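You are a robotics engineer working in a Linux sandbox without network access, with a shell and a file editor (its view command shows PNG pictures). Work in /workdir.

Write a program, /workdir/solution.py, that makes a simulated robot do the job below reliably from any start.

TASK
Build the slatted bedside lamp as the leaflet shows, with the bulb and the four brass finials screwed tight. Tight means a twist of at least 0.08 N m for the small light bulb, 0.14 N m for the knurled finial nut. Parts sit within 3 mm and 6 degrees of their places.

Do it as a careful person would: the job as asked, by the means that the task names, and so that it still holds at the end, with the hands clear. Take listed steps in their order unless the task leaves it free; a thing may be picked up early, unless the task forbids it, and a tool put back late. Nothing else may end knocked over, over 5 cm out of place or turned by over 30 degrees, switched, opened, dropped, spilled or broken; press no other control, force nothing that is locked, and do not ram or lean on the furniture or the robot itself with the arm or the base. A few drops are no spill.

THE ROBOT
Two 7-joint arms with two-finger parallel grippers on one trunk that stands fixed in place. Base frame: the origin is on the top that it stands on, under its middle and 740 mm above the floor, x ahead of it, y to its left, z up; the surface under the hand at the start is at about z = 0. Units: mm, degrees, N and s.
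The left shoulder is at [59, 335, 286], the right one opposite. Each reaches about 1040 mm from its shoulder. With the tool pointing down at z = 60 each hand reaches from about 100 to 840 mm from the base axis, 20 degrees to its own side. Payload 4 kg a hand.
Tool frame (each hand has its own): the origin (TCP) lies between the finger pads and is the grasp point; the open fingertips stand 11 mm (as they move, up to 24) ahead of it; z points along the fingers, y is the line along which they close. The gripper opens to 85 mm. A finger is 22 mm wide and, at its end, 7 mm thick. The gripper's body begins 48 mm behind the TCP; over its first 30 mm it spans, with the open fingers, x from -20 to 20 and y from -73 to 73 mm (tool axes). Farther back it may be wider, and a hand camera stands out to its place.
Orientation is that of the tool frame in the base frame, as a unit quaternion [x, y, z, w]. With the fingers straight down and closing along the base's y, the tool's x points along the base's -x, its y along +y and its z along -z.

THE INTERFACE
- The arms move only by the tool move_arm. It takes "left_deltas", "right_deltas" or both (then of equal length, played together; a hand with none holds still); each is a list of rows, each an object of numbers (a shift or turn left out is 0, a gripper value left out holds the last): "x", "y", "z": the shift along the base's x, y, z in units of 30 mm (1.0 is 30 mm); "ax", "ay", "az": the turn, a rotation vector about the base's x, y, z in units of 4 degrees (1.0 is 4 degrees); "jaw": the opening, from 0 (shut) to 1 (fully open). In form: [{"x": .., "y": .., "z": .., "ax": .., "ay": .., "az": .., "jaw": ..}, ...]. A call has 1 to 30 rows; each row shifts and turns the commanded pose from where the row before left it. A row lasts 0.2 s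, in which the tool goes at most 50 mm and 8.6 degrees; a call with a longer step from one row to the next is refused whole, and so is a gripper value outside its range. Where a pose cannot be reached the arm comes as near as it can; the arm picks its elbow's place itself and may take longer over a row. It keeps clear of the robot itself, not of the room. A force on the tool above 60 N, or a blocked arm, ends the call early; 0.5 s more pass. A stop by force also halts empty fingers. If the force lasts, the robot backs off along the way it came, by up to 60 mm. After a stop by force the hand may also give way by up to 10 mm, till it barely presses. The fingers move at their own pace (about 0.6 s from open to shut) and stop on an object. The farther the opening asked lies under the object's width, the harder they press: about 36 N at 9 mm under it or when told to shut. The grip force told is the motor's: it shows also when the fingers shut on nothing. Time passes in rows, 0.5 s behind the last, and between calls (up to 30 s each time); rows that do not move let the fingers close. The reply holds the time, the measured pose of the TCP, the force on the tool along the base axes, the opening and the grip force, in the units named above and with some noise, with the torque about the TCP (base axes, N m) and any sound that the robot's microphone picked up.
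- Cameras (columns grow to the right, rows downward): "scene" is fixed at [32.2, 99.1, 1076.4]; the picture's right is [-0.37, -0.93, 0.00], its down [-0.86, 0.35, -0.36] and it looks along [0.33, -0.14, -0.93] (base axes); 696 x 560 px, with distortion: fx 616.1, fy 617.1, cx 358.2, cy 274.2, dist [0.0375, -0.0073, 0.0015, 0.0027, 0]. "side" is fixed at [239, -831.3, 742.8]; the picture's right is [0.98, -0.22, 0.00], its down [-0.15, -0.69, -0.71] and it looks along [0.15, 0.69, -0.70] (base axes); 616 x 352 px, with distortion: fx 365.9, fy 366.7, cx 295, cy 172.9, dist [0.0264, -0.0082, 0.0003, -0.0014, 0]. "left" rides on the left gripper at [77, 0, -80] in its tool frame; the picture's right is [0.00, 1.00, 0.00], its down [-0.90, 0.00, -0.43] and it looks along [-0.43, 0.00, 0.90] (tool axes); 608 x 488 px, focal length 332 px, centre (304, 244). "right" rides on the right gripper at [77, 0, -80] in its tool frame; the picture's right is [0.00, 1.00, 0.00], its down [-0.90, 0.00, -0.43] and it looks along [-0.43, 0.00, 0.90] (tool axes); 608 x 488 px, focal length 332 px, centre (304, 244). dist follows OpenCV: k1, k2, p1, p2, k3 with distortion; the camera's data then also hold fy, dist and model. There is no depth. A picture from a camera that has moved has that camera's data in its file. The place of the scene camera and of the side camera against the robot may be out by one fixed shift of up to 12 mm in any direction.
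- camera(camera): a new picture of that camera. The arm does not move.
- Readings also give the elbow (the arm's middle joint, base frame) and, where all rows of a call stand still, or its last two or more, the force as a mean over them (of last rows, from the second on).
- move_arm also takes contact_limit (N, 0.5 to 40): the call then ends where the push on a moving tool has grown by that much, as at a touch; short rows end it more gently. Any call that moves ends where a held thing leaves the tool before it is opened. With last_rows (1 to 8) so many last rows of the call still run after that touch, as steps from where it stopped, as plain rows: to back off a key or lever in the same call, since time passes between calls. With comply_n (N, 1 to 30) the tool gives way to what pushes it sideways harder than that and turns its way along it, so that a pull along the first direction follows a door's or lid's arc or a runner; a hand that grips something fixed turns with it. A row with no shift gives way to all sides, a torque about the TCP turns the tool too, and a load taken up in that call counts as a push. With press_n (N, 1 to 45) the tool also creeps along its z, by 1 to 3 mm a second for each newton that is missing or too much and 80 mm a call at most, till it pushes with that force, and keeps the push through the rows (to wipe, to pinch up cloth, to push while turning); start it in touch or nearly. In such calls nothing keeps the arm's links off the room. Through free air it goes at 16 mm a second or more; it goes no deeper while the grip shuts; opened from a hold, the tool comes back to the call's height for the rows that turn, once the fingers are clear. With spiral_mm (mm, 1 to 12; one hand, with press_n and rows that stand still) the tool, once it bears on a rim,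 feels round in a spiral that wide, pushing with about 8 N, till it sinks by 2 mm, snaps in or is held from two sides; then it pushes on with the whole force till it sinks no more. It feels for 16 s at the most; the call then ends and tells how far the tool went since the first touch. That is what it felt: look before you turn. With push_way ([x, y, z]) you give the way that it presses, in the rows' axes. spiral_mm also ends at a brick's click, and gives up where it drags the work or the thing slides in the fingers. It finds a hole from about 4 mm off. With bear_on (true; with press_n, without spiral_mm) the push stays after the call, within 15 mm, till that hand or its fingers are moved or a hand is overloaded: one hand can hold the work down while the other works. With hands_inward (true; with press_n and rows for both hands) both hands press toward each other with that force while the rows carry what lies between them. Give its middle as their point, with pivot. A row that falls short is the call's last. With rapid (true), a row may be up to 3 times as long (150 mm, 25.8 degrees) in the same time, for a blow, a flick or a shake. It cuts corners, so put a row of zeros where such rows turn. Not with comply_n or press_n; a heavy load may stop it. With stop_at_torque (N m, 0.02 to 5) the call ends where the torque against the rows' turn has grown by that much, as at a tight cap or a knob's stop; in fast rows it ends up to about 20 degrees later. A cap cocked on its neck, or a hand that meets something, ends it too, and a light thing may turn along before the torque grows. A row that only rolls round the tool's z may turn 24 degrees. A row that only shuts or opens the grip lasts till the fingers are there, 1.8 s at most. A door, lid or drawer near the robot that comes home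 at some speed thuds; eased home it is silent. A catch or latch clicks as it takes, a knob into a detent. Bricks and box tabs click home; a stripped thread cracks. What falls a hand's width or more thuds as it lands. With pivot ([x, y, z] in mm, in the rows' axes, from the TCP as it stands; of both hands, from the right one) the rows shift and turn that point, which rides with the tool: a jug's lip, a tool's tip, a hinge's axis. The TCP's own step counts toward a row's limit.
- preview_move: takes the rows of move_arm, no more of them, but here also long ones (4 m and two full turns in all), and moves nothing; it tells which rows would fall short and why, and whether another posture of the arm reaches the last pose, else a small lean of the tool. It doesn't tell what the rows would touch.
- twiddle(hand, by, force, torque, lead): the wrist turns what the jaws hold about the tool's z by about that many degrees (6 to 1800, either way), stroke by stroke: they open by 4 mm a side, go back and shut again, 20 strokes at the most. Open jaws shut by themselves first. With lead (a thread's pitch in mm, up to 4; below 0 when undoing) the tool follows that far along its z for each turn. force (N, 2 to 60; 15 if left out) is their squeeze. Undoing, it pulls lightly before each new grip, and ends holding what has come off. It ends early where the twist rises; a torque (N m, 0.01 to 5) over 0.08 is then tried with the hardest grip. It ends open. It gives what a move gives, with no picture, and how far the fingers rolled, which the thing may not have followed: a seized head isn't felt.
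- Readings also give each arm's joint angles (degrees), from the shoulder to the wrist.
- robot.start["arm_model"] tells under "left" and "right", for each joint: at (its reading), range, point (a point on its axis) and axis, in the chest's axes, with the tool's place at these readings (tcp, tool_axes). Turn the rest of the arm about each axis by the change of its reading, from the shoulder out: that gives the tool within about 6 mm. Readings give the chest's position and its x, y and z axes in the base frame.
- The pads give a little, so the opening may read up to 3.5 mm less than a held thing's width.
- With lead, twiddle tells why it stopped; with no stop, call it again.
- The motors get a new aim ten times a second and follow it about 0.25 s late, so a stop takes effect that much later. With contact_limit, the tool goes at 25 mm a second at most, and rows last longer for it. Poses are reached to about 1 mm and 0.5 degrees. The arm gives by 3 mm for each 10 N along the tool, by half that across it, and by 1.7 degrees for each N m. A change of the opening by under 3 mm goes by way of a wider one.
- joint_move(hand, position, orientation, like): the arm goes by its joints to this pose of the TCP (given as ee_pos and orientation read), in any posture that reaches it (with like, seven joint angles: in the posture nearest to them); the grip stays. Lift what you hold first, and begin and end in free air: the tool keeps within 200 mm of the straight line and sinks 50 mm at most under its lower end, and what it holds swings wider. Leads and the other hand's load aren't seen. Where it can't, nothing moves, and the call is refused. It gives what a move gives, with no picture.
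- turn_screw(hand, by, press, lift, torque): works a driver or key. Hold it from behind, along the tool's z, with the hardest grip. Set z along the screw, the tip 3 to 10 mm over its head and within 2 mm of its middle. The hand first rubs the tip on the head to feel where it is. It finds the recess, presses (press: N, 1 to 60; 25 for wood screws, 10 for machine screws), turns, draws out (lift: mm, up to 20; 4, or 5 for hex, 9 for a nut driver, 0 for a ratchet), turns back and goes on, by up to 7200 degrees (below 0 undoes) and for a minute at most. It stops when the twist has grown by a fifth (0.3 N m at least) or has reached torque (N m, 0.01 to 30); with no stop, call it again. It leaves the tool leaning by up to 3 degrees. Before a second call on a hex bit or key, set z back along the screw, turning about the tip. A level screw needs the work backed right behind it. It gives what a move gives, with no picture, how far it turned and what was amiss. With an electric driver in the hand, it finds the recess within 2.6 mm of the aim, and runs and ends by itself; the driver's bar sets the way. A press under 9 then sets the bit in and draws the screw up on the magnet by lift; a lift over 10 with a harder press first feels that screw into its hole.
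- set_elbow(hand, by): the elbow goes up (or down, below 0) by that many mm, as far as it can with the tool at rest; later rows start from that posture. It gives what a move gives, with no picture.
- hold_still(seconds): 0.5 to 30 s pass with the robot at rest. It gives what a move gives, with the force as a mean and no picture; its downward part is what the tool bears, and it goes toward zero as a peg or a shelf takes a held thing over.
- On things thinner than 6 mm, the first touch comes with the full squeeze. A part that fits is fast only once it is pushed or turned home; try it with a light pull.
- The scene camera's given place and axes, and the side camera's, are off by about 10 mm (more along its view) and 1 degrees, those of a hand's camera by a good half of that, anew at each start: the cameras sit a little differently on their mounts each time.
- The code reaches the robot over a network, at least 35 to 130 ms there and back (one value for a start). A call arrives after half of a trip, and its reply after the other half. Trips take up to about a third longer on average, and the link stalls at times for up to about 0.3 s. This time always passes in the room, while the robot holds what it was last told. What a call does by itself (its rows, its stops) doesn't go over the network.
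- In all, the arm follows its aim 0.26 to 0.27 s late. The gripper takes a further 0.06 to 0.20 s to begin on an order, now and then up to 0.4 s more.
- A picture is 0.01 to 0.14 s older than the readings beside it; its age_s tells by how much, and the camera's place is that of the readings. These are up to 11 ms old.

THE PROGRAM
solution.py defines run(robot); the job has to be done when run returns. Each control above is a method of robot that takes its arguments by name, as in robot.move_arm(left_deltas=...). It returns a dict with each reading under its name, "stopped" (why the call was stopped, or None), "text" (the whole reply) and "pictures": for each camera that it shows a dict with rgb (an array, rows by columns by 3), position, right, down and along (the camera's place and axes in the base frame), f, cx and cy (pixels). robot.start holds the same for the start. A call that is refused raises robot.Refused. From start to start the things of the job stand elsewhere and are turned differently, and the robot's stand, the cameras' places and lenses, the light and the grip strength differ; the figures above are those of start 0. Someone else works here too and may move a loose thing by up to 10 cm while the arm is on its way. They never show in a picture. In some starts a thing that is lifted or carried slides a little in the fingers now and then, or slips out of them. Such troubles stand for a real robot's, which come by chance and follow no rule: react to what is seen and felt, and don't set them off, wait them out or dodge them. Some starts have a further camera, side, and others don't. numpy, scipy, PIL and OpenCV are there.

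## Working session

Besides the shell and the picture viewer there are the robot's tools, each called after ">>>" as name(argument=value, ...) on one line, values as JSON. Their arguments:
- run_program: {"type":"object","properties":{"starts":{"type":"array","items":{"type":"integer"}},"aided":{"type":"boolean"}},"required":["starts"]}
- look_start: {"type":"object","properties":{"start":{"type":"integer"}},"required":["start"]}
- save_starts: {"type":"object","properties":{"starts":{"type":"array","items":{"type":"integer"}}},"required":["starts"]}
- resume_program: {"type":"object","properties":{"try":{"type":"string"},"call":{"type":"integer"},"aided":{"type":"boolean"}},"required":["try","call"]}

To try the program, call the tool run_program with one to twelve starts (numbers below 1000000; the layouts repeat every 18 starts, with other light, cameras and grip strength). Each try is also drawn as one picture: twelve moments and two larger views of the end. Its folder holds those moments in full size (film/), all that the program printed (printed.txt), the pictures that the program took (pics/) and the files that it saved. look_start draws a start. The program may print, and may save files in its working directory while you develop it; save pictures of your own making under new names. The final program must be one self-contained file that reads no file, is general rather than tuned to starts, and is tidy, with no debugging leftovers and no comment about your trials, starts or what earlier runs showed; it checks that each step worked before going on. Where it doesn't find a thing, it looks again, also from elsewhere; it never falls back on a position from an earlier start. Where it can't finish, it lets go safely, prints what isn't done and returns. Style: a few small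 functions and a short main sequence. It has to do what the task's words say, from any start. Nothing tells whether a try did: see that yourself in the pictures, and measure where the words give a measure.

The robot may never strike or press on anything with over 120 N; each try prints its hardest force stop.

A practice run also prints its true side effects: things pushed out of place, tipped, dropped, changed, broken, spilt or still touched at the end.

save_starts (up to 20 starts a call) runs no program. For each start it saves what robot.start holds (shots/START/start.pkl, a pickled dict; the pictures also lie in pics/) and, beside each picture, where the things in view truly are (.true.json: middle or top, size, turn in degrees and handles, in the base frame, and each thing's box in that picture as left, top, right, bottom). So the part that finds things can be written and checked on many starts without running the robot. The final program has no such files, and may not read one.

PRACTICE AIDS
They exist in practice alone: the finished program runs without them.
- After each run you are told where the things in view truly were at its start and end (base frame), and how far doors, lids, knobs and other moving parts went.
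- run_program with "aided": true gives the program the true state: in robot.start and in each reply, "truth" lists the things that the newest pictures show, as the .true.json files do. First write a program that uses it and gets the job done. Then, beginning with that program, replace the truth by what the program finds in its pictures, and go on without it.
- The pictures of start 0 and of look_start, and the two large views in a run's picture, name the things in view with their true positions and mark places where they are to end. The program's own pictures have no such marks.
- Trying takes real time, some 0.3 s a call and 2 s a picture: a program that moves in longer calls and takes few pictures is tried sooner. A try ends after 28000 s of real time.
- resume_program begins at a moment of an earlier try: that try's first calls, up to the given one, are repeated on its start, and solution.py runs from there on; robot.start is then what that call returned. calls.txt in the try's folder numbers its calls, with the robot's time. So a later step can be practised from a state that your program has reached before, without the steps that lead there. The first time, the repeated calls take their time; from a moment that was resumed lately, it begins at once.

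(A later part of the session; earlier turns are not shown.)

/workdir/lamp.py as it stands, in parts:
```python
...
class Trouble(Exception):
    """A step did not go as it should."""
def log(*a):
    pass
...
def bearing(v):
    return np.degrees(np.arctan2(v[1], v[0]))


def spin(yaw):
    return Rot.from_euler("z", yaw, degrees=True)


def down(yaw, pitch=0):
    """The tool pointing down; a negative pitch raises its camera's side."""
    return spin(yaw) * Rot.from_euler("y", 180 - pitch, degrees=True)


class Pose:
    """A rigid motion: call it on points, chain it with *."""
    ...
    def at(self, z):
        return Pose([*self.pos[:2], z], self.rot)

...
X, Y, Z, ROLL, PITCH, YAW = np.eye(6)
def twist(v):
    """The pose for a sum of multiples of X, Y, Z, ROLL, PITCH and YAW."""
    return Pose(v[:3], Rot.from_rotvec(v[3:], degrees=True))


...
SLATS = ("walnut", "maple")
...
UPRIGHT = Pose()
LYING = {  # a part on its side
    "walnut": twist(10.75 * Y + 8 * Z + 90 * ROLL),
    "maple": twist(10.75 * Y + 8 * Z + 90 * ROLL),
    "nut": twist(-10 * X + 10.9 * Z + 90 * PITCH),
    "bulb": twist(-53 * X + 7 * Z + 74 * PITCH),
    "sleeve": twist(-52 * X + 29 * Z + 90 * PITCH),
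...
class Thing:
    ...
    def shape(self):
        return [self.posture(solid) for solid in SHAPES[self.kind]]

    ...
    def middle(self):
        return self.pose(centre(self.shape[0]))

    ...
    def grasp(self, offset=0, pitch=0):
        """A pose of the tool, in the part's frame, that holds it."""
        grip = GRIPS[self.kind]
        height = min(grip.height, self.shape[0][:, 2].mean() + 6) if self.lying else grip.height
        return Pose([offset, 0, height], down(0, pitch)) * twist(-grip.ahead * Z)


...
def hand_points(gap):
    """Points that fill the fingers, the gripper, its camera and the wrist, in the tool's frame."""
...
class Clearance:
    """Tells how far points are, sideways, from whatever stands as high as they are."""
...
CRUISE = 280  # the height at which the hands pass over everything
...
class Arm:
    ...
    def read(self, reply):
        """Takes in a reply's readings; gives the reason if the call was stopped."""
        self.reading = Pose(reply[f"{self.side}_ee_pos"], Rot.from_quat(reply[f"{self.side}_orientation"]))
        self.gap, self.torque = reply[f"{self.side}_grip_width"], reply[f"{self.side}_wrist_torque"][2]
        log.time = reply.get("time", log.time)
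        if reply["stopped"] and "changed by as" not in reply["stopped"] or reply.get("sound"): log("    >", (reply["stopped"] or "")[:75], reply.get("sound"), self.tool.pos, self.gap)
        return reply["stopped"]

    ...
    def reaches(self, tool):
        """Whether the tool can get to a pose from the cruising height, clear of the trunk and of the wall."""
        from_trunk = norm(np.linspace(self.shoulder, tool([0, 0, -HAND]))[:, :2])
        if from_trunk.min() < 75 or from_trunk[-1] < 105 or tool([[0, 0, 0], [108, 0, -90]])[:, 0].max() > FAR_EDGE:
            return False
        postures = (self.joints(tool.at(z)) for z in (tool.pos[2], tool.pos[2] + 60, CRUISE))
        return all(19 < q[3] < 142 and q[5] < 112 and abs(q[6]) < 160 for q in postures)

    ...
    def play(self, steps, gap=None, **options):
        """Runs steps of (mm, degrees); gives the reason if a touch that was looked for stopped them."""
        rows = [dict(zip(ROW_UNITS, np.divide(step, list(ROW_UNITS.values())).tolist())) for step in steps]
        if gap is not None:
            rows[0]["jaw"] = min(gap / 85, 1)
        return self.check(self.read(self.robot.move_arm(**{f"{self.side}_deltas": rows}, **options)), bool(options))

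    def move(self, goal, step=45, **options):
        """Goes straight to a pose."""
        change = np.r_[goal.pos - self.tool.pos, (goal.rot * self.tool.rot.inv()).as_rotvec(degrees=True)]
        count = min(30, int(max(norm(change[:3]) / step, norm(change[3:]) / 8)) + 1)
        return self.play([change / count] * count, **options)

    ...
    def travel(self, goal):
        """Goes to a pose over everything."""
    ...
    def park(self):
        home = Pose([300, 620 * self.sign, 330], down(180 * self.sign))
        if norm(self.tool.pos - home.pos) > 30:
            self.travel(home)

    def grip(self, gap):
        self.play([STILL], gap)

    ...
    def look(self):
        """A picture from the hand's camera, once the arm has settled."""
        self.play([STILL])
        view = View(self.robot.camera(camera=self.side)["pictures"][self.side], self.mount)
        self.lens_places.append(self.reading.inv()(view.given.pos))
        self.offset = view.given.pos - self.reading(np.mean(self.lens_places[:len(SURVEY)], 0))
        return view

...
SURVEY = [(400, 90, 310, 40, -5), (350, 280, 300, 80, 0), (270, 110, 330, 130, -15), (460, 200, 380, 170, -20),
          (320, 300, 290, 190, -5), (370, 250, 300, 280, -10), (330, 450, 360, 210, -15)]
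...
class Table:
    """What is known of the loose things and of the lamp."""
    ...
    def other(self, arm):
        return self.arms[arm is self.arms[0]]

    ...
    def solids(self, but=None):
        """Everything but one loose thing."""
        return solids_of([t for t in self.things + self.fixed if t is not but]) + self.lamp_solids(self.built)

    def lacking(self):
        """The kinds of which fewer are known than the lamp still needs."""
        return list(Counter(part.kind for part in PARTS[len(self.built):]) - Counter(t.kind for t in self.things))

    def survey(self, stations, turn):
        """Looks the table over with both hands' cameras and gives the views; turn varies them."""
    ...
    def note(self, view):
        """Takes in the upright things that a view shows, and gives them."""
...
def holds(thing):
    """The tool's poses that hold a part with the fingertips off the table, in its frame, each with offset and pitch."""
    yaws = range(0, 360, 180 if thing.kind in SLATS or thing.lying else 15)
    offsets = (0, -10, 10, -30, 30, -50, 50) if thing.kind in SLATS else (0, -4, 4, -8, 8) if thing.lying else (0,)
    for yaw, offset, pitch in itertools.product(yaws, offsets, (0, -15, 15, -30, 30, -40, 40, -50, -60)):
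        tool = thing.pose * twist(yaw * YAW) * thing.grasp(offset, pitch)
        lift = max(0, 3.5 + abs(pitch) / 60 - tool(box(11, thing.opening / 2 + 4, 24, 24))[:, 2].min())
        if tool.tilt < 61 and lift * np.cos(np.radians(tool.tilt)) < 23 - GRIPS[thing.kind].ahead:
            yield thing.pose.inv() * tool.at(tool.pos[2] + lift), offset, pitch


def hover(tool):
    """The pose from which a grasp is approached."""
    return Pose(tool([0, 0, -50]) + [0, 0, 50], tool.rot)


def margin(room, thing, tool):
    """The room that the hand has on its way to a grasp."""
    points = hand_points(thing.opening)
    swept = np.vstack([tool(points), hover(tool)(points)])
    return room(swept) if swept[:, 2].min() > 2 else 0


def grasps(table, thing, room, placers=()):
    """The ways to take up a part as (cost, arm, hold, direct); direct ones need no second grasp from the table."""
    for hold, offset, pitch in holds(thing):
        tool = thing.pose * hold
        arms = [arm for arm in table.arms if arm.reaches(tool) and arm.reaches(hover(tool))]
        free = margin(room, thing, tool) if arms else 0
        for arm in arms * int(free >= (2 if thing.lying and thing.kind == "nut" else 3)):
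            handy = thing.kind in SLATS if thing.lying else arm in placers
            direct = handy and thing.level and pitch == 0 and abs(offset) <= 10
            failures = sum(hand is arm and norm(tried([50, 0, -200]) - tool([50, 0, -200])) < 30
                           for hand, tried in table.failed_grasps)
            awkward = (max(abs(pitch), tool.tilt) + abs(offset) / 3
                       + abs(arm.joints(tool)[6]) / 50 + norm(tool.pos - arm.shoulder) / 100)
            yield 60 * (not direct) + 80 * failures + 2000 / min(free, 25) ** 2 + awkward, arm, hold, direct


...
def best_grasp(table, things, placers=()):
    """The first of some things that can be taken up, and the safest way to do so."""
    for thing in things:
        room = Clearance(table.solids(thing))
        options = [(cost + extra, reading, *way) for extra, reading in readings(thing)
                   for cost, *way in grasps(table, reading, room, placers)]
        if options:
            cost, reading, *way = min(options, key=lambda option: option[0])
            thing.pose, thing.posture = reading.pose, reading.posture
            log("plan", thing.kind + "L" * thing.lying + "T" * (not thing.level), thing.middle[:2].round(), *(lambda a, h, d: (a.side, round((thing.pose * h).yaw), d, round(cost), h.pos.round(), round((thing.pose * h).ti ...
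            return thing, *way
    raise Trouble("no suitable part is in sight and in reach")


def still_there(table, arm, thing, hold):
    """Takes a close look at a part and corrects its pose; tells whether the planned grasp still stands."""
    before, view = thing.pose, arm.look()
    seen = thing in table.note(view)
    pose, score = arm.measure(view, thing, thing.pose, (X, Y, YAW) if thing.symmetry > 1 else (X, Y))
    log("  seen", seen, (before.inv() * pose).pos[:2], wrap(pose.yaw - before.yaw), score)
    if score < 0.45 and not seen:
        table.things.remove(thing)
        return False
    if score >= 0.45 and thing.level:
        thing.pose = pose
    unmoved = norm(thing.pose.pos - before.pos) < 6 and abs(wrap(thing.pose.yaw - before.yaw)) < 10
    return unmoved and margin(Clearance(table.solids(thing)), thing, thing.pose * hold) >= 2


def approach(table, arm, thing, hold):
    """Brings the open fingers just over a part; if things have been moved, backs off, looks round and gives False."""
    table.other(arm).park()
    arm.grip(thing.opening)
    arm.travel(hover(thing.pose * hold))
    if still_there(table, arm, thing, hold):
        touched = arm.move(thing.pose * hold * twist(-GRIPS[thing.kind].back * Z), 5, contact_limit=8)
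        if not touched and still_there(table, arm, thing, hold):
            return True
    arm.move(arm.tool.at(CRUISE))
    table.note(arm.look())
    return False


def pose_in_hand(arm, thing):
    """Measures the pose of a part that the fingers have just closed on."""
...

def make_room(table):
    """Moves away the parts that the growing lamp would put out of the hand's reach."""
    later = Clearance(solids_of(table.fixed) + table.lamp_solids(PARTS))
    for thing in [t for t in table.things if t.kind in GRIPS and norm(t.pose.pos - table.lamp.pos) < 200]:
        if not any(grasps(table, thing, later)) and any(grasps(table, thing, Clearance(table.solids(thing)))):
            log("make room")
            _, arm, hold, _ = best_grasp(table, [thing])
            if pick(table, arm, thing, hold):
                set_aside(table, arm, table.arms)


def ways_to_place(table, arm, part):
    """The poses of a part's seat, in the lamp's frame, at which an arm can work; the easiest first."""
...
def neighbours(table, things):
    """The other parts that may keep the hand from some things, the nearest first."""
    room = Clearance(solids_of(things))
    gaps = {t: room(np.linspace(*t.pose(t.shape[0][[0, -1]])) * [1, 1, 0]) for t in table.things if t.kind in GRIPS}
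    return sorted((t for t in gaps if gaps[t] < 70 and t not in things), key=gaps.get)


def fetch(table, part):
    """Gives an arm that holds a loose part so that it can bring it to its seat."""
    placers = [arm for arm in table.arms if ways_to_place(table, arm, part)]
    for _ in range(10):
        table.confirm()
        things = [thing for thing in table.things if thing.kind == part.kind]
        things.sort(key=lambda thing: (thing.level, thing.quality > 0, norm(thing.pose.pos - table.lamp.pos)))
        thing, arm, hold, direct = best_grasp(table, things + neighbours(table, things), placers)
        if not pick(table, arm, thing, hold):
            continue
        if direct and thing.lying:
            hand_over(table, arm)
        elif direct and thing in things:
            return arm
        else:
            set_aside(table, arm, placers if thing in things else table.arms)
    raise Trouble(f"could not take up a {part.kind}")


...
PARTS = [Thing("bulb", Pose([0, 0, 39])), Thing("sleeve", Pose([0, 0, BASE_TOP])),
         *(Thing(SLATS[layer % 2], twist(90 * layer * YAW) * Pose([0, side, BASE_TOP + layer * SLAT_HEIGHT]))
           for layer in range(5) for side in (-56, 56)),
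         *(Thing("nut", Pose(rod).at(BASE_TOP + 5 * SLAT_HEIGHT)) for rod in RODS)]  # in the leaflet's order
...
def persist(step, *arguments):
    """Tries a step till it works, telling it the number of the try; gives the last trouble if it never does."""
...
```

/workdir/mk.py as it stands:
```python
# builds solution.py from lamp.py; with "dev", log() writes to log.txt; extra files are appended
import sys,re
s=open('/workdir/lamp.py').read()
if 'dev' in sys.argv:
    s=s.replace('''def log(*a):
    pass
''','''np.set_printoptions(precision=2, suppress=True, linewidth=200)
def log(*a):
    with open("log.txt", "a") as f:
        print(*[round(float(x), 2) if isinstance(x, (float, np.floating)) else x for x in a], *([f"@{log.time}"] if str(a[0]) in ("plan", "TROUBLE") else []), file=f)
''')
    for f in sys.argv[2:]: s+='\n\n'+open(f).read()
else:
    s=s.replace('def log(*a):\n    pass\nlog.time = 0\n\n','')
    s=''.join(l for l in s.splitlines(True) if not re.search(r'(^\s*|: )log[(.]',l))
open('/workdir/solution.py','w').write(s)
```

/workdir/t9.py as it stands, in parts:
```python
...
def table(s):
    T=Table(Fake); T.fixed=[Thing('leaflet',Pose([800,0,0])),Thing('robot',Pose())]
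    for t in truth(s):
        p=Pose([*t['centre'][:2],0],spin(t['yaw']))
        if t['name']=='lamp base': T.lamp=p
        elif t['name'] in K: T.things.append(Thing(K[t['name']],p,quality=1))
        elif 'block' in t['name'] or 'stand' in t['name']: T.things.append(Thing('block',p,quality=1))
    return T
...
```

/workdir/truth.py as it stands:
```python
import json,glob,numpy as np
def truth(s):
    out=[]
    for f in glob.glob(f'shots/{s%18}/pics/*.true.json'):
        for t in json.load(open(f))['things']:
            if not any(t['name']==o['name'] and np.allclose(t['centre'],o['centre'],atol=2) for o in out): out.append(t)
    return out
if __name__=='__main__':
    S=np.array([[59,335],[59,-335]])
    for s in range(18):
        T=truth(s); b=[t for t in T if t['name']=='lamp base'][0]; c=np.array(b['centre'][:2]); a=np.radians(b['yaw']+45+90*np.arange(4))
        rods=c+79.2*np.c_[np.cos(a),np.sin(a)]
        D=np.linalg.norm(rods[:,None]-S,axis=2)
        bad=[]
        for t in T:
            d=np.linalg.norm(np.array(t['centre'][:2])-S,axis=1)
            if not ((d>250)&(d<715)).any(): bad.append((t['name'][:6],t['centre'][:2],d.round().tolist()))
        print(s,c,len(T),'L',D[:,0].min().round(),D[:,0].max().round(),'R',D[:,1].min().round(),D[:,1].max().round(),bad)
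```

View /workdir/v/ends47.png

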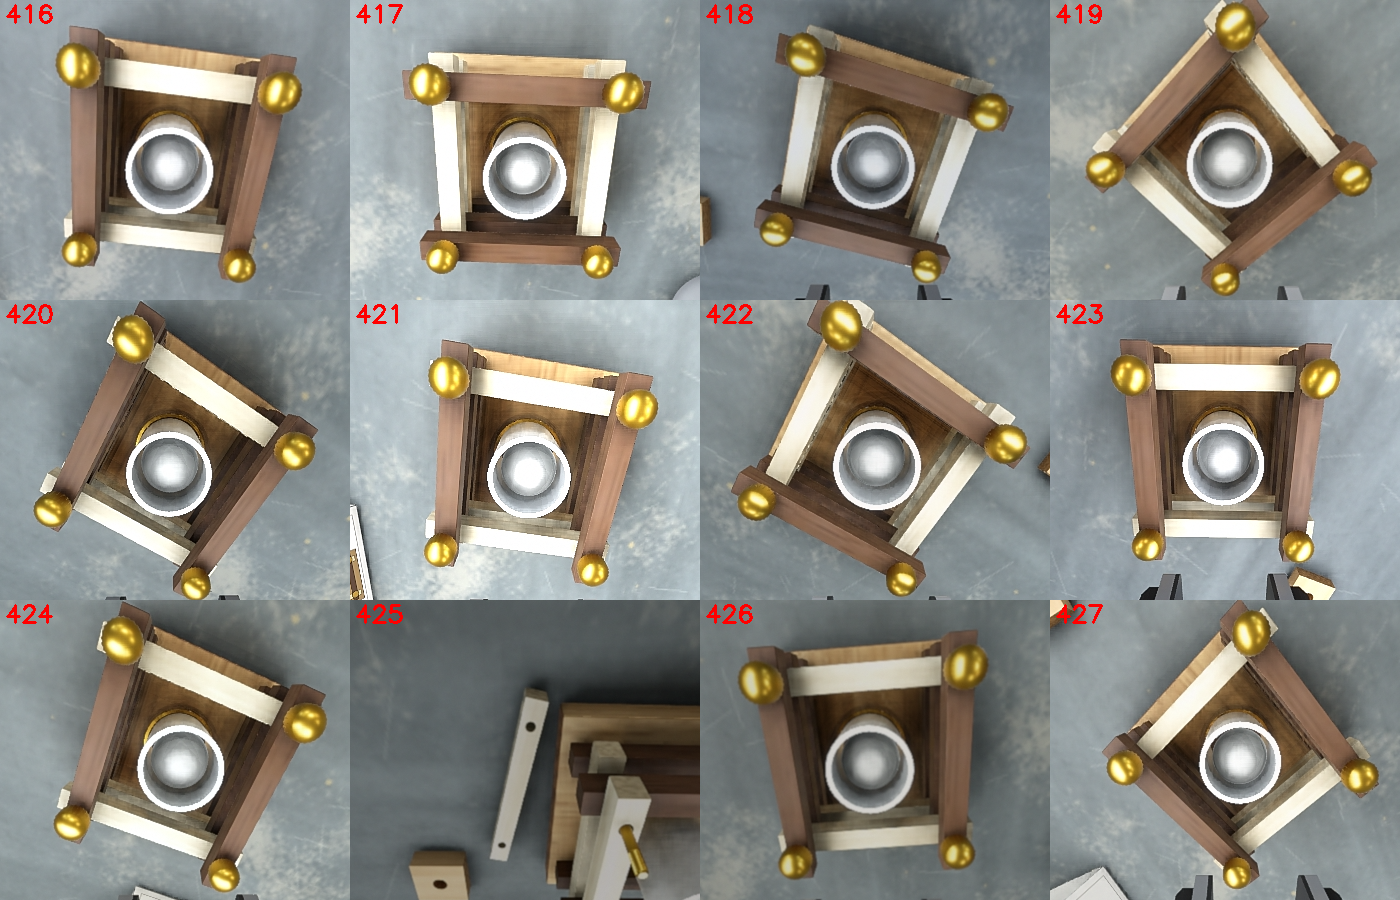

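```bash
cd /workdir && cat t41.py | head -60; echo ------; sed -n 1,40p t9.py; grep -n "13[3-5][0-9]\.[0-9] s" runs/047_start425/calls.txt | tail -22 | cut -c1-80; grep -n " 4[1-4][0-9]\.[0-9] s" runs/047_start425/calls.txt | cut -c1-80
```

```text
from t9 import *
last=[]
lamp.log=lambda *a:last.append(a); lamp.log.time=0
for x,y,yaw in [(117,-7,84),(117,-7,0),(100,0,90),(90,0,90),(140,0,0),(110,60,45),(110,-60,135),(100,100,90),(130,-200,90),(150,-330,90),(150,330,90),(180,-330,0),(130,250,60),(130,-420,120)]:
    T=table(15); T.things=[t for t in T.things if t.kind=='block']; T.built=PARTS[:9]
    out=[]
    for kind,part in (('maple',PARTS[9]),('nut',PARTS[14]),('bulb',PARTS[0]),('sleeve',PARTS[1])):
        th=Thing(kind,Pose([x,y,0],spin(yaw)),quality=1); T.things=[th]
        pl=[a for a in T.arms if ways_to_place(T,a,part)]
        try:
            best_grasp(T,[th],pl); a=last[-1]; out.append(f'{a[1]} {a[3][0]} {"D" if a[5] else "-"} c{a[6]} t{a[-2]} m{a[-1]:.0f}')
        except Trouble as e: out.append(kind+' !!')
    print(x,y,yaw,' | '.join(out),flush=True)
------
# planning test on all 18 layouts from the truth
import lamp, pickle, time, sys
from lamp import *
from truth import truth
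np.set_printoptions(precision=1,suppress=True,linewidth=200)
K={'walnut slat':'walnut','maple slat':'maple','small light bulb':'bulb','frosted sleeve':'sleeve','knurled finial nut':'nut'}
class Fake:
    start=pickle.load(open('shots/0/start.pkl','rb'))
def table(s):
    T=Table(Fake); T.fixed=[Thing('leaflet',Pose([800,0,0])),Thing('robot',Pose())]
    for t in truth(s):
        p=Pose([*t['centre'][:2],0],spin(t['yaw']))
        if t['name']=='lamp base': T.lamp=p
        elif t['name'] in K: T.things.append(Thing(K[t['name']],p,quality=1))
        elif 'block' in t['name'] or 'stand' in t['name']: T.things.append(Thing('block',p,quality=1))
    return T
if __name__=='__main__':
  for s in range(18):
    T=table(s)
    t0=time.time(); room=Clearance(solids_of(T.fixed)+T.lamp_solids(PARTS)); out=[]
    for th in T.things:
        if th.kind in GRIPS and norm(th.pose.pos-T.lamp.pos)<200 and not any(grasps(T,th,room)): out.append(f'HEM {th.kind}{th.pose.pos[:2]}')
    last=[]
    lamp.log=lambda *a:last.append(a); lamp.log.time=0
    for part in PARTS:
        pl=[a for a in T.arms if ways_to_place(T,a,part)]
        if not pl: out.append('NOPLACER')
        things=sorted((t for t in T.things if t.kind==part.kind),key=lambda t:norm(t.pose.pos-T.lamp.pos))
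        if things:
            try:
                th,arm,tool,direct=best_grasp(T,things,pl); T.things.remove(th); a=last[-1]
                if not direct or a[-1]<9 or th is not things[0]: out.append(f"{len(T.built)}:{th.kind[0]}{a[3][0]}{a[2]}{'D' if direct else ''}{'' if th is things[0] else '*'} t{a[-2]} m{a[-1]:.0f}")
            except Trouble: out.append(f'!! {part.kind} {[t.pose.pos[:2] for t in things]}')
        T.built.append(part)
    print(s,round(time.time()-t0),' | '.join(out),flush=True)
741:741 1332.6 s move_arm
742:742 1335.0 s move_arm
743:743 1337.6 s move_arm
744:744 1338.9 s move_arm
745:745 1341.5 s move_arm
746:746 1343.4 s move_arm
747:747 1345.6 s move_arm
748:748 1347.4 s move_arm
749:749 1348.3 s move_arm
750:750 1348.4 s camera
751:751 1350.4 s move_arm
752:752 1351.4 s move_arm
753:753 1352.5 s move_arm
754:754 1353.5 s move_arm
755:755 1354.9 s joint_move
756:756 1356.1 s move_arm
191:191 411.7 s move_arm
192:192 414.4 s move_arm
193:193 415.9 s move_arm
194:194 417.4 s move_arm
195:195 418.4 s move_arm
196:196 419.3 s move_arm
197:197 419.4 s camera
198:198 425.4 s joint_move
199:199 426.6 s move_arm
200:200 431.9 s joint_move
201:201 433.5 s move_arm
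202:202 434.3 s move_arm
203:203 434.4 s camera
204:204 438.1 s move_arm
205:205 439.0 s move_arm
206:206 439.1 s camera
207:207 440.9 s move_arm
208:208 441.7 s move_arm
209:209 441.8 s camera
210:210 447.8 s joint_move
211:211 449.1 s move_arm
```

```bash
cd /workdir && cat > edit6.py <<'EOF'
s = open('lamp.py').read()
def rep(a, b, n=1):
    global s
    assert s.count(a) == n, (a, s.count(a))
    s = s.replace(a, b)
rep('''def margin(room, thing, tool):
    """The room that the hand has on its way to a grasp."""
    points = hand_points(thing.opening)
''', '''def margin(room, gap, tool):
    """The room that the hand has on its way to a pose."""
    points = hand_points(gap)
''')
rep('free = margin(room, thing, tool) if arms', 'free = margin(room, thing.opening, tool) if arms')
rep('margin(room, thing, thing.pose * h)', 'margin(room, thing.opening, thing.pose * h)')
rep('margin(Clearance(table.solids(thing)), thing, thing.pose * hold) >= 2', 'margin(Clearance(table.solids(thing)), thing.opening, thing.pose * hold) >= 2')
rep('''    """The first of some things that can be taken up, and the safest way to do so."""''',
    '''    """The first of some things that can be taken up and the safest way to do so, or None."""''')
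rep('''            return thing, *way
    raise Trouble("no suitable part is in sight and in reach")
''', '''            return thing, *way
''')
rep('''    table.note(arm.look())
    return False
''', '''    table.note(arm.look())
    if thing.kind in table.lacking():
        raise Trouble(f"a {thing.kind} has been moved out of sight")
    return False
''')
rep('''def make_room(table):''', '''def best_drag(table, things):
    """The first of some things that the shut fingertips can draw away from the lamp, with arm, pose and shift."""
    for thing in things:
        room, body, ways = Clearance(table.solids(thing)), thing.pose(thing.shape[0]), []
        top, away = [*thing.middle[:2], body[:, 2].max()], bearing(thing.middle - table.lamp.pos)
        shift = max((Pose(spin(away + turn).apply([70, 0, 0])) for turn in range(-60, 61, 20)),
                    key=lambda shift: room(shift(np.vstack(np.linspace(body, thing.middle, 8)))))
        for arm, yaw, pitch in itertools.product(table.arms, range(0, 360, 15), (-55, -40, -20, 20, 35)):
            tool = Pose(top, down(yaw, pitch)) * twist(-24 * Z - 11 * np.sign(pitch) * X)
            if all(arm.reaches(pose) for pose in (tool, hover(tool), hover(shift * tool))):
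                free = min(margin(room, 0, pose) for pose in (tool, shift * tool))
                ways += [(min(free, 12) - abs(pitch) / 20, arm, tool)] * (free > 0)
        if ways:
            log("plan drag", thing.kind, thing.middle.round(), shift.pos.round(), *(lambda f, a, t: (f, a.side, round(t.yaw), round(t.tilt)))(*max(ways, key=lambda way: way[0])))
            return thing, *max(ways, key=lambda way: way[0])[1:], shift
    raise Trouble("no suitable part is in sight and in reach")


def drag(table, thing, arm, tool, shift):
    """Presses lightly on a part that the hand cannot get round and slides it into the open."""
    table.other(arm).park()
    arm.grip(0)
    arm.travel(hover(tool))
    if not (arm.move(tool.at(tool.pos[2] + 8), 5, contact_limit=3) or arm.move(tool.at(tool.pos[2] - 12), 2, contact_limit=2)):
        raise Trouble(f"the fingertips missed the {thing.kind}")
    log("  touch", arm.tool.pos - tool.pos)
    arm.play([np.r_[shift.pos, 0, 0, 0] / 20] * 20, press_n=4, push_way=[0, 0, -1])
    log("  dragged", arm.tool.pos - tool.pos)
    arm.move(hover(arm.tool), 20)
    thing.pose, thing.doubtful = shift * thing.pose, True


def make_room(table):''')
rep('''        thing, arm, hold, direct = best_grasp(table, things + neighbours(table, things), placers)
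        if not pick''', '''        plan = best_grasp(table, things + neighbours(table, things), placers)
        if not plan:
            drag(table, *best_drag(table, things))
            continue
        thing, arm, hold, direct = plan
        if not pick''')
open('lamp.py', 'w').write(s)
EOF
python edit6.py && cat > t44.py <<'EOF'
# parts next to the finished stack: grasp, or drag and then grasp?
from t9 import *
last=[]
lamp.log=lambda *a:last.append(a); lamp.log.time=0
for s in map(int,sys.argv[1:]):
  for kind,posture,dists in (('maple',UPRIGHT,(91,97,110)),('maple',LYING['maple'],(94,104)),('nut',UPRIGHT,(94,)),('nut',LYING['nut'],(94,))):
    for d in dists:
      out=[]
      for side in range(4):
        T=table(s); T.built=PARTS[:11]
        th=Thing(kind,T.lamp*twist(90*side*YAW)*Pose([5,d,0]),posture,quality=1); T.things=[th]
        pl=[a for a in T.arms if ways_to_place(T,a,PARTS[11 if kind=='maple' else 14])]
        if best_grasp(T,[th],pl): out.append('grasp'.ljust(26)); continue
        try:
            _,arm,tool,shift=best_drag(T,[th]); a=last[-1]
            th.pose=shift*th.pose
            out.append(f"drag {a[4]:.1f} {a[5][0]} t{a[7]} {'ok' if best_grasp(T,[th],pl) else 'STILL'}".ljust(26))
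        except Trouble: out.append(f'!! {th.pose.pos[:2]}'.ljust(26))
      print(s,kind,'L' if th.lying else 'U',d,' | '.join(out),flush=True)
EOF
nproc; time (for s in 11 3 12 6; do OMP_NUM_THREADS=1 python t44.py $s > v/t44_$s.txt 2>&1 & done; wait); cat v/t44_*.txt
```

```text
2
Traceback (most recent call last):
  File "/workdir/t44.py", line 15, in <module>
    _,arm,tool,shift=best_drag(T,[th]); a=last[-1]
                     ~~~~~~~~~^^^^^^^^
  File "/workdir/lamp.py", line 1071, in best_drag
    ways += [(min(free, 12) - abs(pitch) / 20, arm, tool)] * (free > 0)
            ~~~~~~~~~~~~~~~~~~~~~~~~~~~~~~~~~~~~~~~~~~~~~~~^~~~~~~~~~~~
TypeError: can't multiply sequence by non-int of type 'numpy.bool'
Traceback (most recent call last):
  File "/workdir/t44.py", line 15, in <module>
    _,arm,tool,shift=best_drag(T,[th]); a=last[-1]
                     ~~~~~~~~~^^^^^^^^
  File "/workdir/lamp.py", line 1071, in best_drag
    ways += [(min(free, 12) - abs(pitch) / 20, arm, tool)] * (free > 0)
            ~~~~~~~~~~~~~~~~~~~~~~~~~~~~~~~~~~~~~~~~~~~~~~~^~~~~~~~~~~~
TypeError: can't multiply sequence by non-int of type 'numpy.bool'
Traceback (most recent call last):
  File "/workdir/t44.py", line 15, in <module>
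    _,arm,tool,shift=best_drag(T,[th]); a=last[-1]
                     ~~~~~~~~~^^^^^^^^
  File "/workdir/lamp.py", line 1071, in best_drag
    ways += [(min(free, 12) - abs(pitch) / 20, arm, tool)] * (free > 0)
            ~~~~~~~~~~~~~~~~~~~~~~~~~~~~~~~~~~~~~~~~~~~~~~~^~~~~~~~~~~~
TypeError: can't multiply sequence by non-int of type 'numpy.bool'
Traceback (most recent call last):
  File "/workdir/t44.py", line 15, in <module>
    _,arm,tool,shift=best_drag(T,[th]); a=last[-1]
                     ~~~~~~~~~^^^^^^^^
  File "/workdir/lamp.py", line 1071, in best_drag
    ways += [(min(free, 12) - abs(pitch) / 20, arm, tool)] * (free > 0)
            ~~~~~~~~~~~~~~~~~~~~~~~~~~~~~~~~~~~~~~~~~~~~~~~^~~~~~~~~~~~
TypeError: can't multiply sequence by non-int of type 'numpy.bool'
real	0m2.386s
user	0m3.956s
sys	0m0.629s
```

```bash
cd /workdir && python - <<'EOF'
s=open('lamp.py').read()
s=s.replace('''                ways += [(min(free, 12) - abs(pitch) / 20, arm, tool)] * (free > 0)
''','''                if free > 0:
                    ways.append((min(free, 12) - abs(pitch) / 20, arm, tool))
''')
open('lamp.py','w').write(s)
EOF
time (for s in "11 3" "12 6"; do OMP_NUM_THREADS=1 python t44.py $s > "v/t44_${s// /_}.txt" 2>&1 & done; wait); cat v/t44_11_3.txt v/t44_12_6.txt
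```

```text
11 maple U 91 !! [471. -55.]             | !! [385.  41.]             | !! [289. -45.]             | !! [ 375. -141.]          
11 maple U 97 !! [477. -55.]             | drag 3.0 l t55 ok          | !! [283. -45.]             | !! [ 375. -147.]          
11 maple U 110 drag 5.5 r t55 ok          | drag 9.7 l t35 ok          | drag 1.9 l t20 ok          | drag 10.2 r t35 ok        
11 maple L 94 !! [474. -55.]             | !! [385.  44.]             | !! [286. -45.]             | !! [ 375. -144.]          
11 maple L 104 drag 3.0 r t55 ok          | drag 5.8 l t55 ok          | !! [276. -45.]             | drag 1.1 r t35 ok         
11 nut U 94 !! [474. -55.]             | drag 0.1 l t55 ok          | !! [286. -45.]             | !! [ 375. -144.]          
11 nut L 94 !! [474. -55.]             | drag 0.1 l t55 ok          | !! [286. -45.]             | !! [ 375. -144.]          
3 maple U 91 !! [269.1 -57.5]           | !! [ 189.5 -158.9]         | !! [ 290.9 -238.5]         | !! [ 370.5 -137.1]        
3 maple U 97 !! [268.1 -51.6]           | !! [ 183.6 -159.9]         | !! [ 291.9 -244.4]         | drag 0.1 l t55 ok         
3 maple U 110 drag 10.2 r t35 ok         | !! [ 170.8 -162.2]         | drag 9.7 r t35 ok          | drag 9.7 l t35 ok         
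3 maple L 94 !! [268.6 -54.6]           | !! [ 186.6 -159.4]         | !! [ 291.4 -241.4]         | !! [ 373.4 -136.6]        
3 maple L 104 drag 2.1 l t40 ok          | !! [ 176.7 -161.1]         | drag 1.1 r t35 ok          | drag 5.8 l t55 ok         
3 nut U 94 !! [268.6 -54.6]           | !! [ 186.6 -159.4]         | !! [ 291.4 -241.4]         | !! [ 373.4 -136.6]        
3 nut L 94 !! [268.6 -54.6]           | !! [ 186.6 -159.4]         | !! [ 291.4 -241.4]         | !! [ 373.4 -136.6]        
12 maple U 91 !! [ 177. -135.]           | !! [ 263. -231.]           | !! [ 359. -145.]           | !! [273. -49.]            
12 maple U 97 !! [ 171. -135.]           | !! [ 263. -237.]           | drag 0.1 l t55 ok          | !! [273. -43.]            
12 maple U 110 !! [ 158. -135.]           | drag 9.7 r t35 ok          | drag 9.7 r t35 ok          | drag 9.7 l t35 ok         
12 maple L 94 !! [ 174. -135.]           | !! [ 263. -234.]           | !! [ 362. -145.]           | !! [273. -46.]            
12 maple L 104 !! [ 164. -135.]           | drag 1.1 r t35 ok          | drag 5.8 l t55 ok          | drag 3.0 l t55 ok         
12 nut U 94 !! [ 174. -135.]           | !! [ 263. -234.]           | !! [ 362. -145.]           | !! [273. -46.]            
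12 nut L 94 !! [ 174. -135.]           | !! [ 263. -234.]           | !! [ 362. -145.]           | !! [273. -46.]            
6 maple U 91 !! [ 364.6 -319.1]         | !! [ 459.1 -231.4]         | !! [ 371.4 -136.9]         | !! [ 276.9 -224.6]        
6 maple U 97 !! [ 364.7 -325.1]         | !! [ 465.1 -231.3]         | drag 0.1 l t55 ok          | !! [ 270.9 -224.7]        
6 maple U 110 drag 9.7 r t35 ok          | drag 4.7 r t20 ok          | drag 9.7 l t35 ok          | !! [ 257.9 -224.9]        
6 maple L 94 !! [ 364.6 -322.1]         | !! [ 462.1 -231.4]         | !! [ 371.4 -133.9]         | !! [ 273.9 -224.6]        
6 maple L 104 drag 1.1 r t35 ok          | !! [ 472.1 -231.2]         | drag 5.8 l t55 ok          | !! [ 263.9 -224.8]        
6 nut U 94 !! [ 364.6 -322.1]         | !! [ 462.1 -231.4]         | drag 0.1 l t55 ok          | !! [ 273.9 -224.6]        
6 nut L 94 !! [ 364.6 -322.1]         | !! [ 462.1 -231.4]         | drag 0.1 l t55 ok          | !! [ 273.9 -224.6]        
real	0m46.669s
user	1m24.190s
sys	0m4.355s
```

```bash
cd /workdir && python - <<'EOF'
import re
s=open('lamp.py').read()
a=s.index('def best_drag('); b=s.index('def make_room(')
s=s[:a]+'''def drags(table, slat):
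    """The ways to draw a slat away from the lamp under the shut fingertips, as (cost, slat, arm, tool, shift)."""
    room, body = Clearance(table.solids(slat)), np.linspace(*slat.pose([[-75, 0, 0], [75, 0, 0]]))
    top, away = slat.pose([0, 0, slat.shape[0][:, 2].max()]), bearing(slat.middle - table.lamp.pos)
    shift = max((Pose(spin(away + turn).apply([70, 0, 0])) for turn in range(-60, 61, 20)),
                key=lambda shift: room(shift(body)))
    leans = [(0, 0), (0, 6), (0, 12), (20, -11), (35, -11), (-40, 11), (-55, 11)]  # pitch, and shift off the middle
    for arm, yaw, (pitch, off) in itertools.product(table.arms, range(0, 360, 15), leans):
        tool = Pose(top, down(slat.pose.yaw + yaw, pitch)) * twist(off * X - 24 * Z)
        free = min(margin(room, 0, pose) for pose in (tool, shift * tool))
        if free > 0 and all(arm.reaches(pose) for pose in (tool, hover(tool), hover(shift * tool))):
            yield abs(pitch) / 20 + abs(off) / 5 - min(free, 10), slat, arm, tool, shift


def drag_clear(table, things):
    """Presses lightly on a slat that the hand cannot get round and slides it into the open."""
    ways = [way for thing in things if thing.kind in SLATS for way in drags(table, thing)]
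    if not ways:
        raise Trouble("no suitable part is in sight and in reach")
    _, slat, arm, tool, shift = min(ways, key=lambda way: way[0])
    log("plan", "drag", slat.middle.round(), shift.pos.round(), round(_, 1), arm.side, round(tool.yaw), round(tool.tilt), tool.pos.round())
    table.other(arm).park()
    arm.grip(0)
    arm.travel(hover(tool))
    if not any(arm.move(tool.at(tool.pos[2] + z), step, contact_limit=3) for z, step in ((8, 5), (-8, 2))):
        table.things.remove(slat)
        raise Trouble("the fingertips missed the slat")
    log("  touch", arm.tool.pos - tool.pos)
    arm.play([np.r_[shift.pos, 0, 0, 0] / 20] * 20, press_n=4, push_way=[0, 0, -1])
    log("  dragged", arm.tool.pos - tool.pos)
    arm.move(hover(arm.tool), 20)
    slat.pose, slat.doubtful = shift * slat.pose, True


'''+s[b:]
s=s.replace('drag(table, *best_drag(table, things))','drag_clear(table, things)')
s=s.replace('''        table.things.remove(slat)
        raise Trouble("the fingertips''','''        raise Trouble("the fingertips''')
a='''    offsets = (0, -10, 10, -30, 30, -50, 50) if thing.kind in SLATS else (0, -4, 4, -8, 8) if thing.lying else (0,)
'''
assert a in s
s=s.replace(a,'''    offsets = (0, -10, 10, -30, 30, -50, 50) if thing.kind in SLATS else (0, -4, 4, -8, 8)[:5 if thing.lying else 3]
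''')
s=s.replace('direct = handy and thing.level and pitch == 0 and abs(offset) <= 10','direct = handy and thing.level and pitch == 0 and offset in (0, -10, 10)')
open('lamp.py','w').write(s)
t=open('t44.py').read()
t=t.replace('''            _,arm,tool,shift=best_drag(T,[th]); a=last[-1]''','''            ways=list(drags(T,th)) if kind=='maple' else []
            if not ways: raise Trouble
            c,_,arm,tool,shift=min(ways,key=lambda w:w[0])''').replace('''drag {a[4]:.1f} {a[5][0]} t{a[7]}''','''drag {c:.1f} {arm.side[0]} t{tool.tilt:.0f}''')
t=t.replace("('nut',UPRIGHT,(94,)),('nut',LYING['nut'],(94,))","('nut',UPRIGHT,(94,99,105)),('nut',None,(94,99,105))")
t=t.replace("th=Thing(kind,T.lamp*twist(90*side*YAW)*Pose([5,d,0]),posture,quality=1);","th=Thing(kind,T.lamp*twist(90*side*YAW)*Pose([5,d,0])*(Pose() if posture else LYING['nut']),posture or UPRIGHT,quality=1);")
t=t.replace("'L' if th.lying else 'U'","'U' if posture is UPRIGHT else 'L'")
open('t44.py','w').write(t)
EOF
time (for s in "11 3" "12 6"; do OMP_NUM_THREADS=1 python t44.py $s > "v/t44_${s// /_}.txt" 2>&1 & done; wait); cat v/t44_11_3.txt v/t44_12_6.txt
```

```text
11 maple U 91 drag -3.3 l t0 ok          | drag -0.5 l t0 ok          | drag -0.5 l t0 ok          | drag -0.5 l t0 ok         
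11 maple U 97 drag -7.6 l t0 ok          | drag -6.2 l t0 ok          | drag -6.2 l t0 ok          | drag -6.2 l t0 ok         
11 maple U 110 drag -10.0 l t0 ok         | drag -8.8 l t0 ok          | drag -8.8 l t0 ok          | drag -8.8 l t0 ok         
11 maple L 94 drag -3.3 l t0 ok          | drag -3.3 l t0 ok          | drag -3.3 l t0 ok          | drag -3.3 l t0 ok         
11 maple L 104 drag -7.6 l t0 ok          | drag -7.6 l t0 ok          | drag -7.6 l t0 ok          | drag -7.6 l t0 ok         
11 nut U 94 !! [474. -55.]             | !! [385.  44.]             | !! [286. -45.]             | !! [ 375. -144.]          
11 nut U 99 grasp                      | grasp                      | grasp                      | grasp                     
11 nut U 105 grasp                      | grasp                      | grasp                      | grasp                     
11 nut L 94 grasp                      | grasp                      | grasp                      | grasp                     
11 nut L 99 grasp                      | grasp                      | grasp                      | grasp                     
11 nut L 105 grasp                      | grasp                      | grasp                      | grasp                     
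3 maple U 91 drag -3.3 r t0 ok          | drag -0.5 l t0 ok          | !! [ 290.9 -238.5]         | !! [ 370.5 -137.1]        
3 maple U 97 drag -7.6 r t0 ok          | drag -5.8 l t0 ok          | !! [ 291.9 -244.4]         | drag -3.3 l t0 ok         
3 maple U 110 drag -10.0 r t0 ok         | drag -7.6 l t0 ok          | drag -6.0 r t35 ok         | drag -8.8 l t0 ok         
3 maple L 94 drag -3.3 r t0 ok          | drag -3.3 l t0 ok          | !! [ 291.4 -241.4]         | drag -0.5 l t0 ok         
3 maple L 104 drag -7.6 r t0 ok          | drag -3.3 l t0 ok          | drag 1.1 r t35 ok          | drag -7.6 l t0 ok         
3 nut U 94 !! [268.6 -54.6]           | !! [ 186.6 -159.4]         | !! [ 291.4 -241.4]         | !! [ 373.4 -136.6]        
3 nut U 99 grasp                      | !! [ 181.6 -160.3]         | grasp                      | grasp                     
3 nut U 105 grasp                      | grasp                      | grasp                      | grasp                     
3 nut L 94 grasp                      | grasp                      | grasp                      | grasp                     
3 nut L 99 grasp                      | grasp                      | grasp                      | grasp                     
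3 nut L 105 grasp                      | grasp                      | grasp                      | grasp                     
12 maple U 91 drag -3.3 l t0 ok          | !! [ 263. -231.]           | drag -0.5 l t0 ok          | drag -0.5 l t0 ok         
12 maple U 97 drag -7.6 l t0 ok          | !! [ 263. -237.]           | drag -6.2 l t0 ok          | drag -6.2 l t0 ok         
12 maple U 110 drag -4.6 l t0 ok          | drag -6.0 r t35 ok         | drag -8.8 l t0 ok          | drag -8.8 l t0 ok         
12 maple L 94 drag -3.3 l t0 ok          | !! [ 263. -234.]           | drag -3.3 l t0 ok          | drag -3.3 l t0 ok         
12 maple L 104 drag -7.6 l t0 ok          | drag 1.1 r t35 ok          | drag -7.6 l t0 ok          | drag -7.6 l t0 ok         
12 nut U 94 !! [ 174. -135.]           | !! [ 263. -234.]           | !! [ 362. -145.]           | !! [273. -46.]            
12 nut U 99 !! [ 169. -135.]           | !! [ 263. -239.]           | grasp                      | grasp                     
12 nut U 105 grasp                      | grasp                      | grasp                      | grasp                     
12 nut L 94 grasp                      | grasp                      | grasp                      | grasp                     
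12 nut L 99 grasp                      | grasp                      | grasp                      | grasp                     
12 nut L 105 grasp                      | grasp                      | grasp                      | grasp                     
6 maple U 91 drag -3.3 r t0 ok          | drag -0.5 r t0 ok          | !! [ 371.4 -136.9]         | drag -0.5 l t0 ok         
6 maple U 97 drag -7.6 r t0 ok          | drag -6.2 r t0 ok          | drag -3.3 l t0 ok          | drag -6.2 l t0 ok         
6 maple U 110 drag -10.0 r t0 ok         | drag -8.8 r t0 ok          | drag -8.8 l t0 ok          | drag -8.8 l t0 ok         
6 maple L 94 drag -0.5 r t0 ok          | drag -3.3 r t0 ok          | drag -0.5 l t0 ok          | drag -3.3 l t0 ok         
6 maple L 104 drag -7.6 r t0 ok          | drag -7.6 r t0 ok          | drag -7.6 l t0 ok          | drag -7.6 l t0 ok         
6 nut U 94 !! [ 364.6 -322.1]         | !! [ 462.1 -231.4]         | !! [ 371.4 -133.9]         | !! [ 273.9 -224.6]        
6 nut U 99 grasp                      | grasp                      | grasp                      | grasp                     
6 nut U 105 grasp                      | grasp                      | grasp                      | grasp                     
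6 nut L 94 grasp                      | grasp                      | grasp                      | grasp                     
6 nut L 99 grasp                      | grasp                      | grasp                      | grasp                     
6 nut L 105 grasp                      | grasp                      | grasp                      | grasp                     
real	2m33.263s
user	4m42.783s
sys	0m5.805s
```

```bash
cd /workdir && cp lamp.py lamp_off.py && python - <<'EOF'
s=open('lamp.py').read()
s=s.replace('''else (0, -4, 4, -8, 8)[:5 if thing.lying else 3]
''','''else (0, -4, 4, -8, 8) if thing.lying else (0,)
''').replace('pitch == 0 and offset in (0, -10, 10)','pitch == 0 and abs(offset) <= 10')
open('lamp.py','w').write(s)
t=open('t44.py').read()
import re
t=re.sub(r"for kind,posture,dists in .*:\n","for kind,posture,dists in (('nut',UPRIGHT,(99,101,103,106)),):\n",t)
open('t45.py','w').write(t)
EOF
time (for s in "11 3" "12 6"; do OMP_NUM_THREADS=1 python t45.py $s > "v/t44_${s// /_}.txt" 2>&1 & done; wait); cat v/t44_11_3.txt v/t44_12_6.txt
cat > probe_drag.py <<'EOF'
def run(robot):
    table = Table(robot)
    table.lamp, table.built = Pose([379.5, -49.9, 0], spin(89.3)), PARTS[:9]
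    for arm in table.arms:
        arm.grip(85); arm.move(arm.tool.at(max(arm.tool.pos[2], CRUISE)))
    table.survey(SURVEY, 0)
    for part in PARTS[9:10]:
        reason = persist(attempt, table, part)
        log("DONE", reason)
        table.built.append(part)
    persist(withdraw, table)
EOF
python mk.py dev probe_drag.py
```

```text
11 nut U 99 grasp                      | !! [385.  49.]             | !! [281. -45.]             | grasp                     
11 nut U 101 grasp                      | grasp                      | grasp                      | grasp                     
11 nut U 103 grasp                      | grasp                      | grasp                      | grasp                     
11 nut U 106 grasp                      | grasp                      | grasp                      | grasp                     
3 nut U 99 !! [267.7 -49.6]           | !! [ 181.6 -160.3]         | !! [ 292.3 -246.4]         | !! [ 378.4 -135.7]        
3 nut U 101 grasp                      | grasp                      | !! [ 292.6 -248.3]         | !! [ 380.3 -135.4]        
3 nut U 103 grasp                      | !! [ 177.7 -161. ]         | grasp                      | grasp                     
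3 nut U 106 grasp                      | grasp                      | grasp                      | grasp                     
12 nut U 99 !! [ 169. -135.]           | !! [ 263. -239.]           | !! [ 367. -145.]           | !! [273. -41.]            
12 nut U 101 !! [ 167. -135.]           | !! [ 263. -241.]           | grasp                      | grasp                     
12 nut U 103 !! [ 165. -135.]           | !! [ 263. -243.]           | grasp                      | grasp                     
12 nut U 106 grasp                      | grasp                      | grasp                      | grasp                     
6 nut U 99 !! [ 364.7 -327.1]         | !! [ 467.1 -231.3]         | !! [ 371.3 -128.9]         | !! [ 268.9 -224.7]        
6 nut U 101 grasp                      | grasp                      | grasp                      | grasp                     
6 nut U 103 grasp                      | grasp                      | grasp                      | grasp                     
6 nut U 106 grasp                      | grasp                      | grasp                      | grasp                     
real	0m17.090s
user	0m31.415s
sys	0m1.197s
```

>>> resume_program(try="runs/047_start425", call=749)

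```text
start 425: the program ran to its end; ended at 1569 s after 122 calls; force stops 0; side effects: none; picture: runs/048_start425/film.png
truly, at the start (base frame, mm): lamp base middle [380.0, -50.0, 75.0], turned -90.0 degrees; frosted sleeve middle [547.0, -380.0, 52.0], turned 100.0 degrees; walnut slat middle [400.0, 312.0, 11.0], turned -179.0 degrees; walnut slat middle [226.0, 327.0, 11.0], turned -144.0 degrees; maple slat middle [284.0, -417.0, 11.0], turned -72.0 degrees; maple slat middle [444.0, -427.0, 11.0], turned -111.0 degrees; walnut slat middle [302.0, 247.0, 11.0], turned 0.0 degrees; walnut slat middle [310.0, 178.0, 11.0], turned -7.0 degrees; maple slat middle [191.0, -265.0, 11.0], turned 173.0 degrees; maple slat middle [305.0, -196.0, 11.0], turned -11.0 degrees; walnut slat middle [297.0, 128.0, 11.0], turned -5.0 degrees; walnut slat middle [186.0, -22.0, 11.0], turned -62.0 degrees; small light bulb middle [514.0, -113.0, 39.0], turned -156.0 degrees; knurled finial nut middle [406.0, 97.0, 11.0], turned 116.0 degrees; knurled finial nut middle [492.0, 196.0, 11.0], turned 29.0 degrees; knurled finial nut middle [243.0, 80.0, 11.0], turned 42.0 degrees
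truly, at the end (base frame, mm): lamp base middle [380.0, -50.0, 75.0], turned -91.0 degrees; frosted sleeve middle [379.0, -51.0, 82.0], turned 104.0 degrees; walnut slat middle [400.0, 312.0, 11.0], turned -179.0 degrees; walnut slat middle [226.0, 327.0, 11.0], turned -144.0 degrees; maple slat middle [379.0, -106.0, 63.0], turned 180.0 degrees; maple slat middle [379.0, -105.0, 107.0], turned -1.0 degrees; walnut slat middle [436.0, -51.0, 85.0], turned -91.0 degrees; walnut slat middle [324.0, -50.0, 85.0], turned -91.0 degrees; maple slat middle [381.0, 6.0, 63.0], turned 179.0 degrees; maple slat middle [380.0, 6.0, 107.0], turned -1.0 degrees; walnut slat middle [324.0, -50.0, 41.0], turned -91.0 degrees; walnut slat middle [436.0, -51.0, 41.0], turned -90.0 degrees; small light bulb middle [380.0, -50.0, 78.0], turned -133.0 degrees; knurled finial nut middle [406.0, 97.0, 11.0], turned 116.0 degrees; knurled finial nut middle [492.0, 196.0, 11.0], turned 29.0 degrees; knurled finial nut middle [243.0, 80.0, 11.0], turned 42.0 degrees
```

```bash
cd /workdir && cut -c1-200 runs/048_start425/log.txt
```

```text
mount [ 0.6   1.51  2.21 -0.27 -0.2  -0.1 ] 84 0.15
mount [ 4.34  1.55  1.1   0.06  0.37 -0.33] 30 0.15
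survey [379.5 -49.9   0. ] 89.3 8 []
plan drag [ 361. -164.   11.] [-53. -46.   0.] -10.0 left -267 0 [ 361. -164.   46.] @1432.6
  touch [0.39 0.03 0.13]
  dragged [-50.91 -45.57  -0.07]
  inspect maple [ 309. -209.   11.] 4 False [ 315. -207.   11.] 0 0.93
plan maple [ 315. -207.] right -189 True 11 [ 0.  0. 30.] 0 17.19 @1502.2
  seen True [-0.79  0.68] -0.11 1.0
  seen False [0.23 0.13] -0.04 0.93
  at [ 0.01 -0.94 -0.1 ]
  held 15.8 [-0.02  0.18] 0.3 0.79
  lamp [378.93 -50.27] 89.28 0.76
  slide 15.8 [0.  0.  0.6] 0.0 0.98 [ 0.06 -0.08 -0.  ]
  lined [-0.1   0.24] [ 0.    0.   -0.02] 152.9
  lower 130 137.4
  lower 92.0 96.6
  lamp [378.88 -50.21] 89.28 0.64
  check 1 [-0.26 -0.52  0.39] 0.89
DONE None
```

```bash
cd /workdir && cat > probe_drag2.py <<'EOF'
def run(robot):
    table = Table(robot)
    table.lamp, table.built = Pose([379.5, -49.9, 0], spin(89.3)), PARTS[:9]
    for arm in table.arms:
        arm.grip(85); arm.move(arm.tool.at(max(arm.tool.pos[2], CRUISE)))
    table.survey(SURVEY, 0)
    slat = next(t for t in table.things if t.kind == "maple")
    arm = table.arms[0]
    table.other(arm).park(); arm.grip(0)
    # push it against the base from its outer side
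    tool = Pose([372, -195, 30], down(90))
    arm.travel(hover(tool)); arm.move(tool, 5, contact_limit=3)
    log("push", arm.move(Pose([372, -160.5, 30], down(90)), 2, contact_limit=2), arm.tool.pos)
    arm.move(tool); arm.move(hover(tool))
    table.things.remove(slat)
    for part in PARTS[9:10]:
        reason = persist(attempt, table, part)
        log("DONE", reason)
        table.built.append(part)
    persist(withdraw, table)
EOF
python mk.py dev probe_drag2.py
```

```text
(no output)
```

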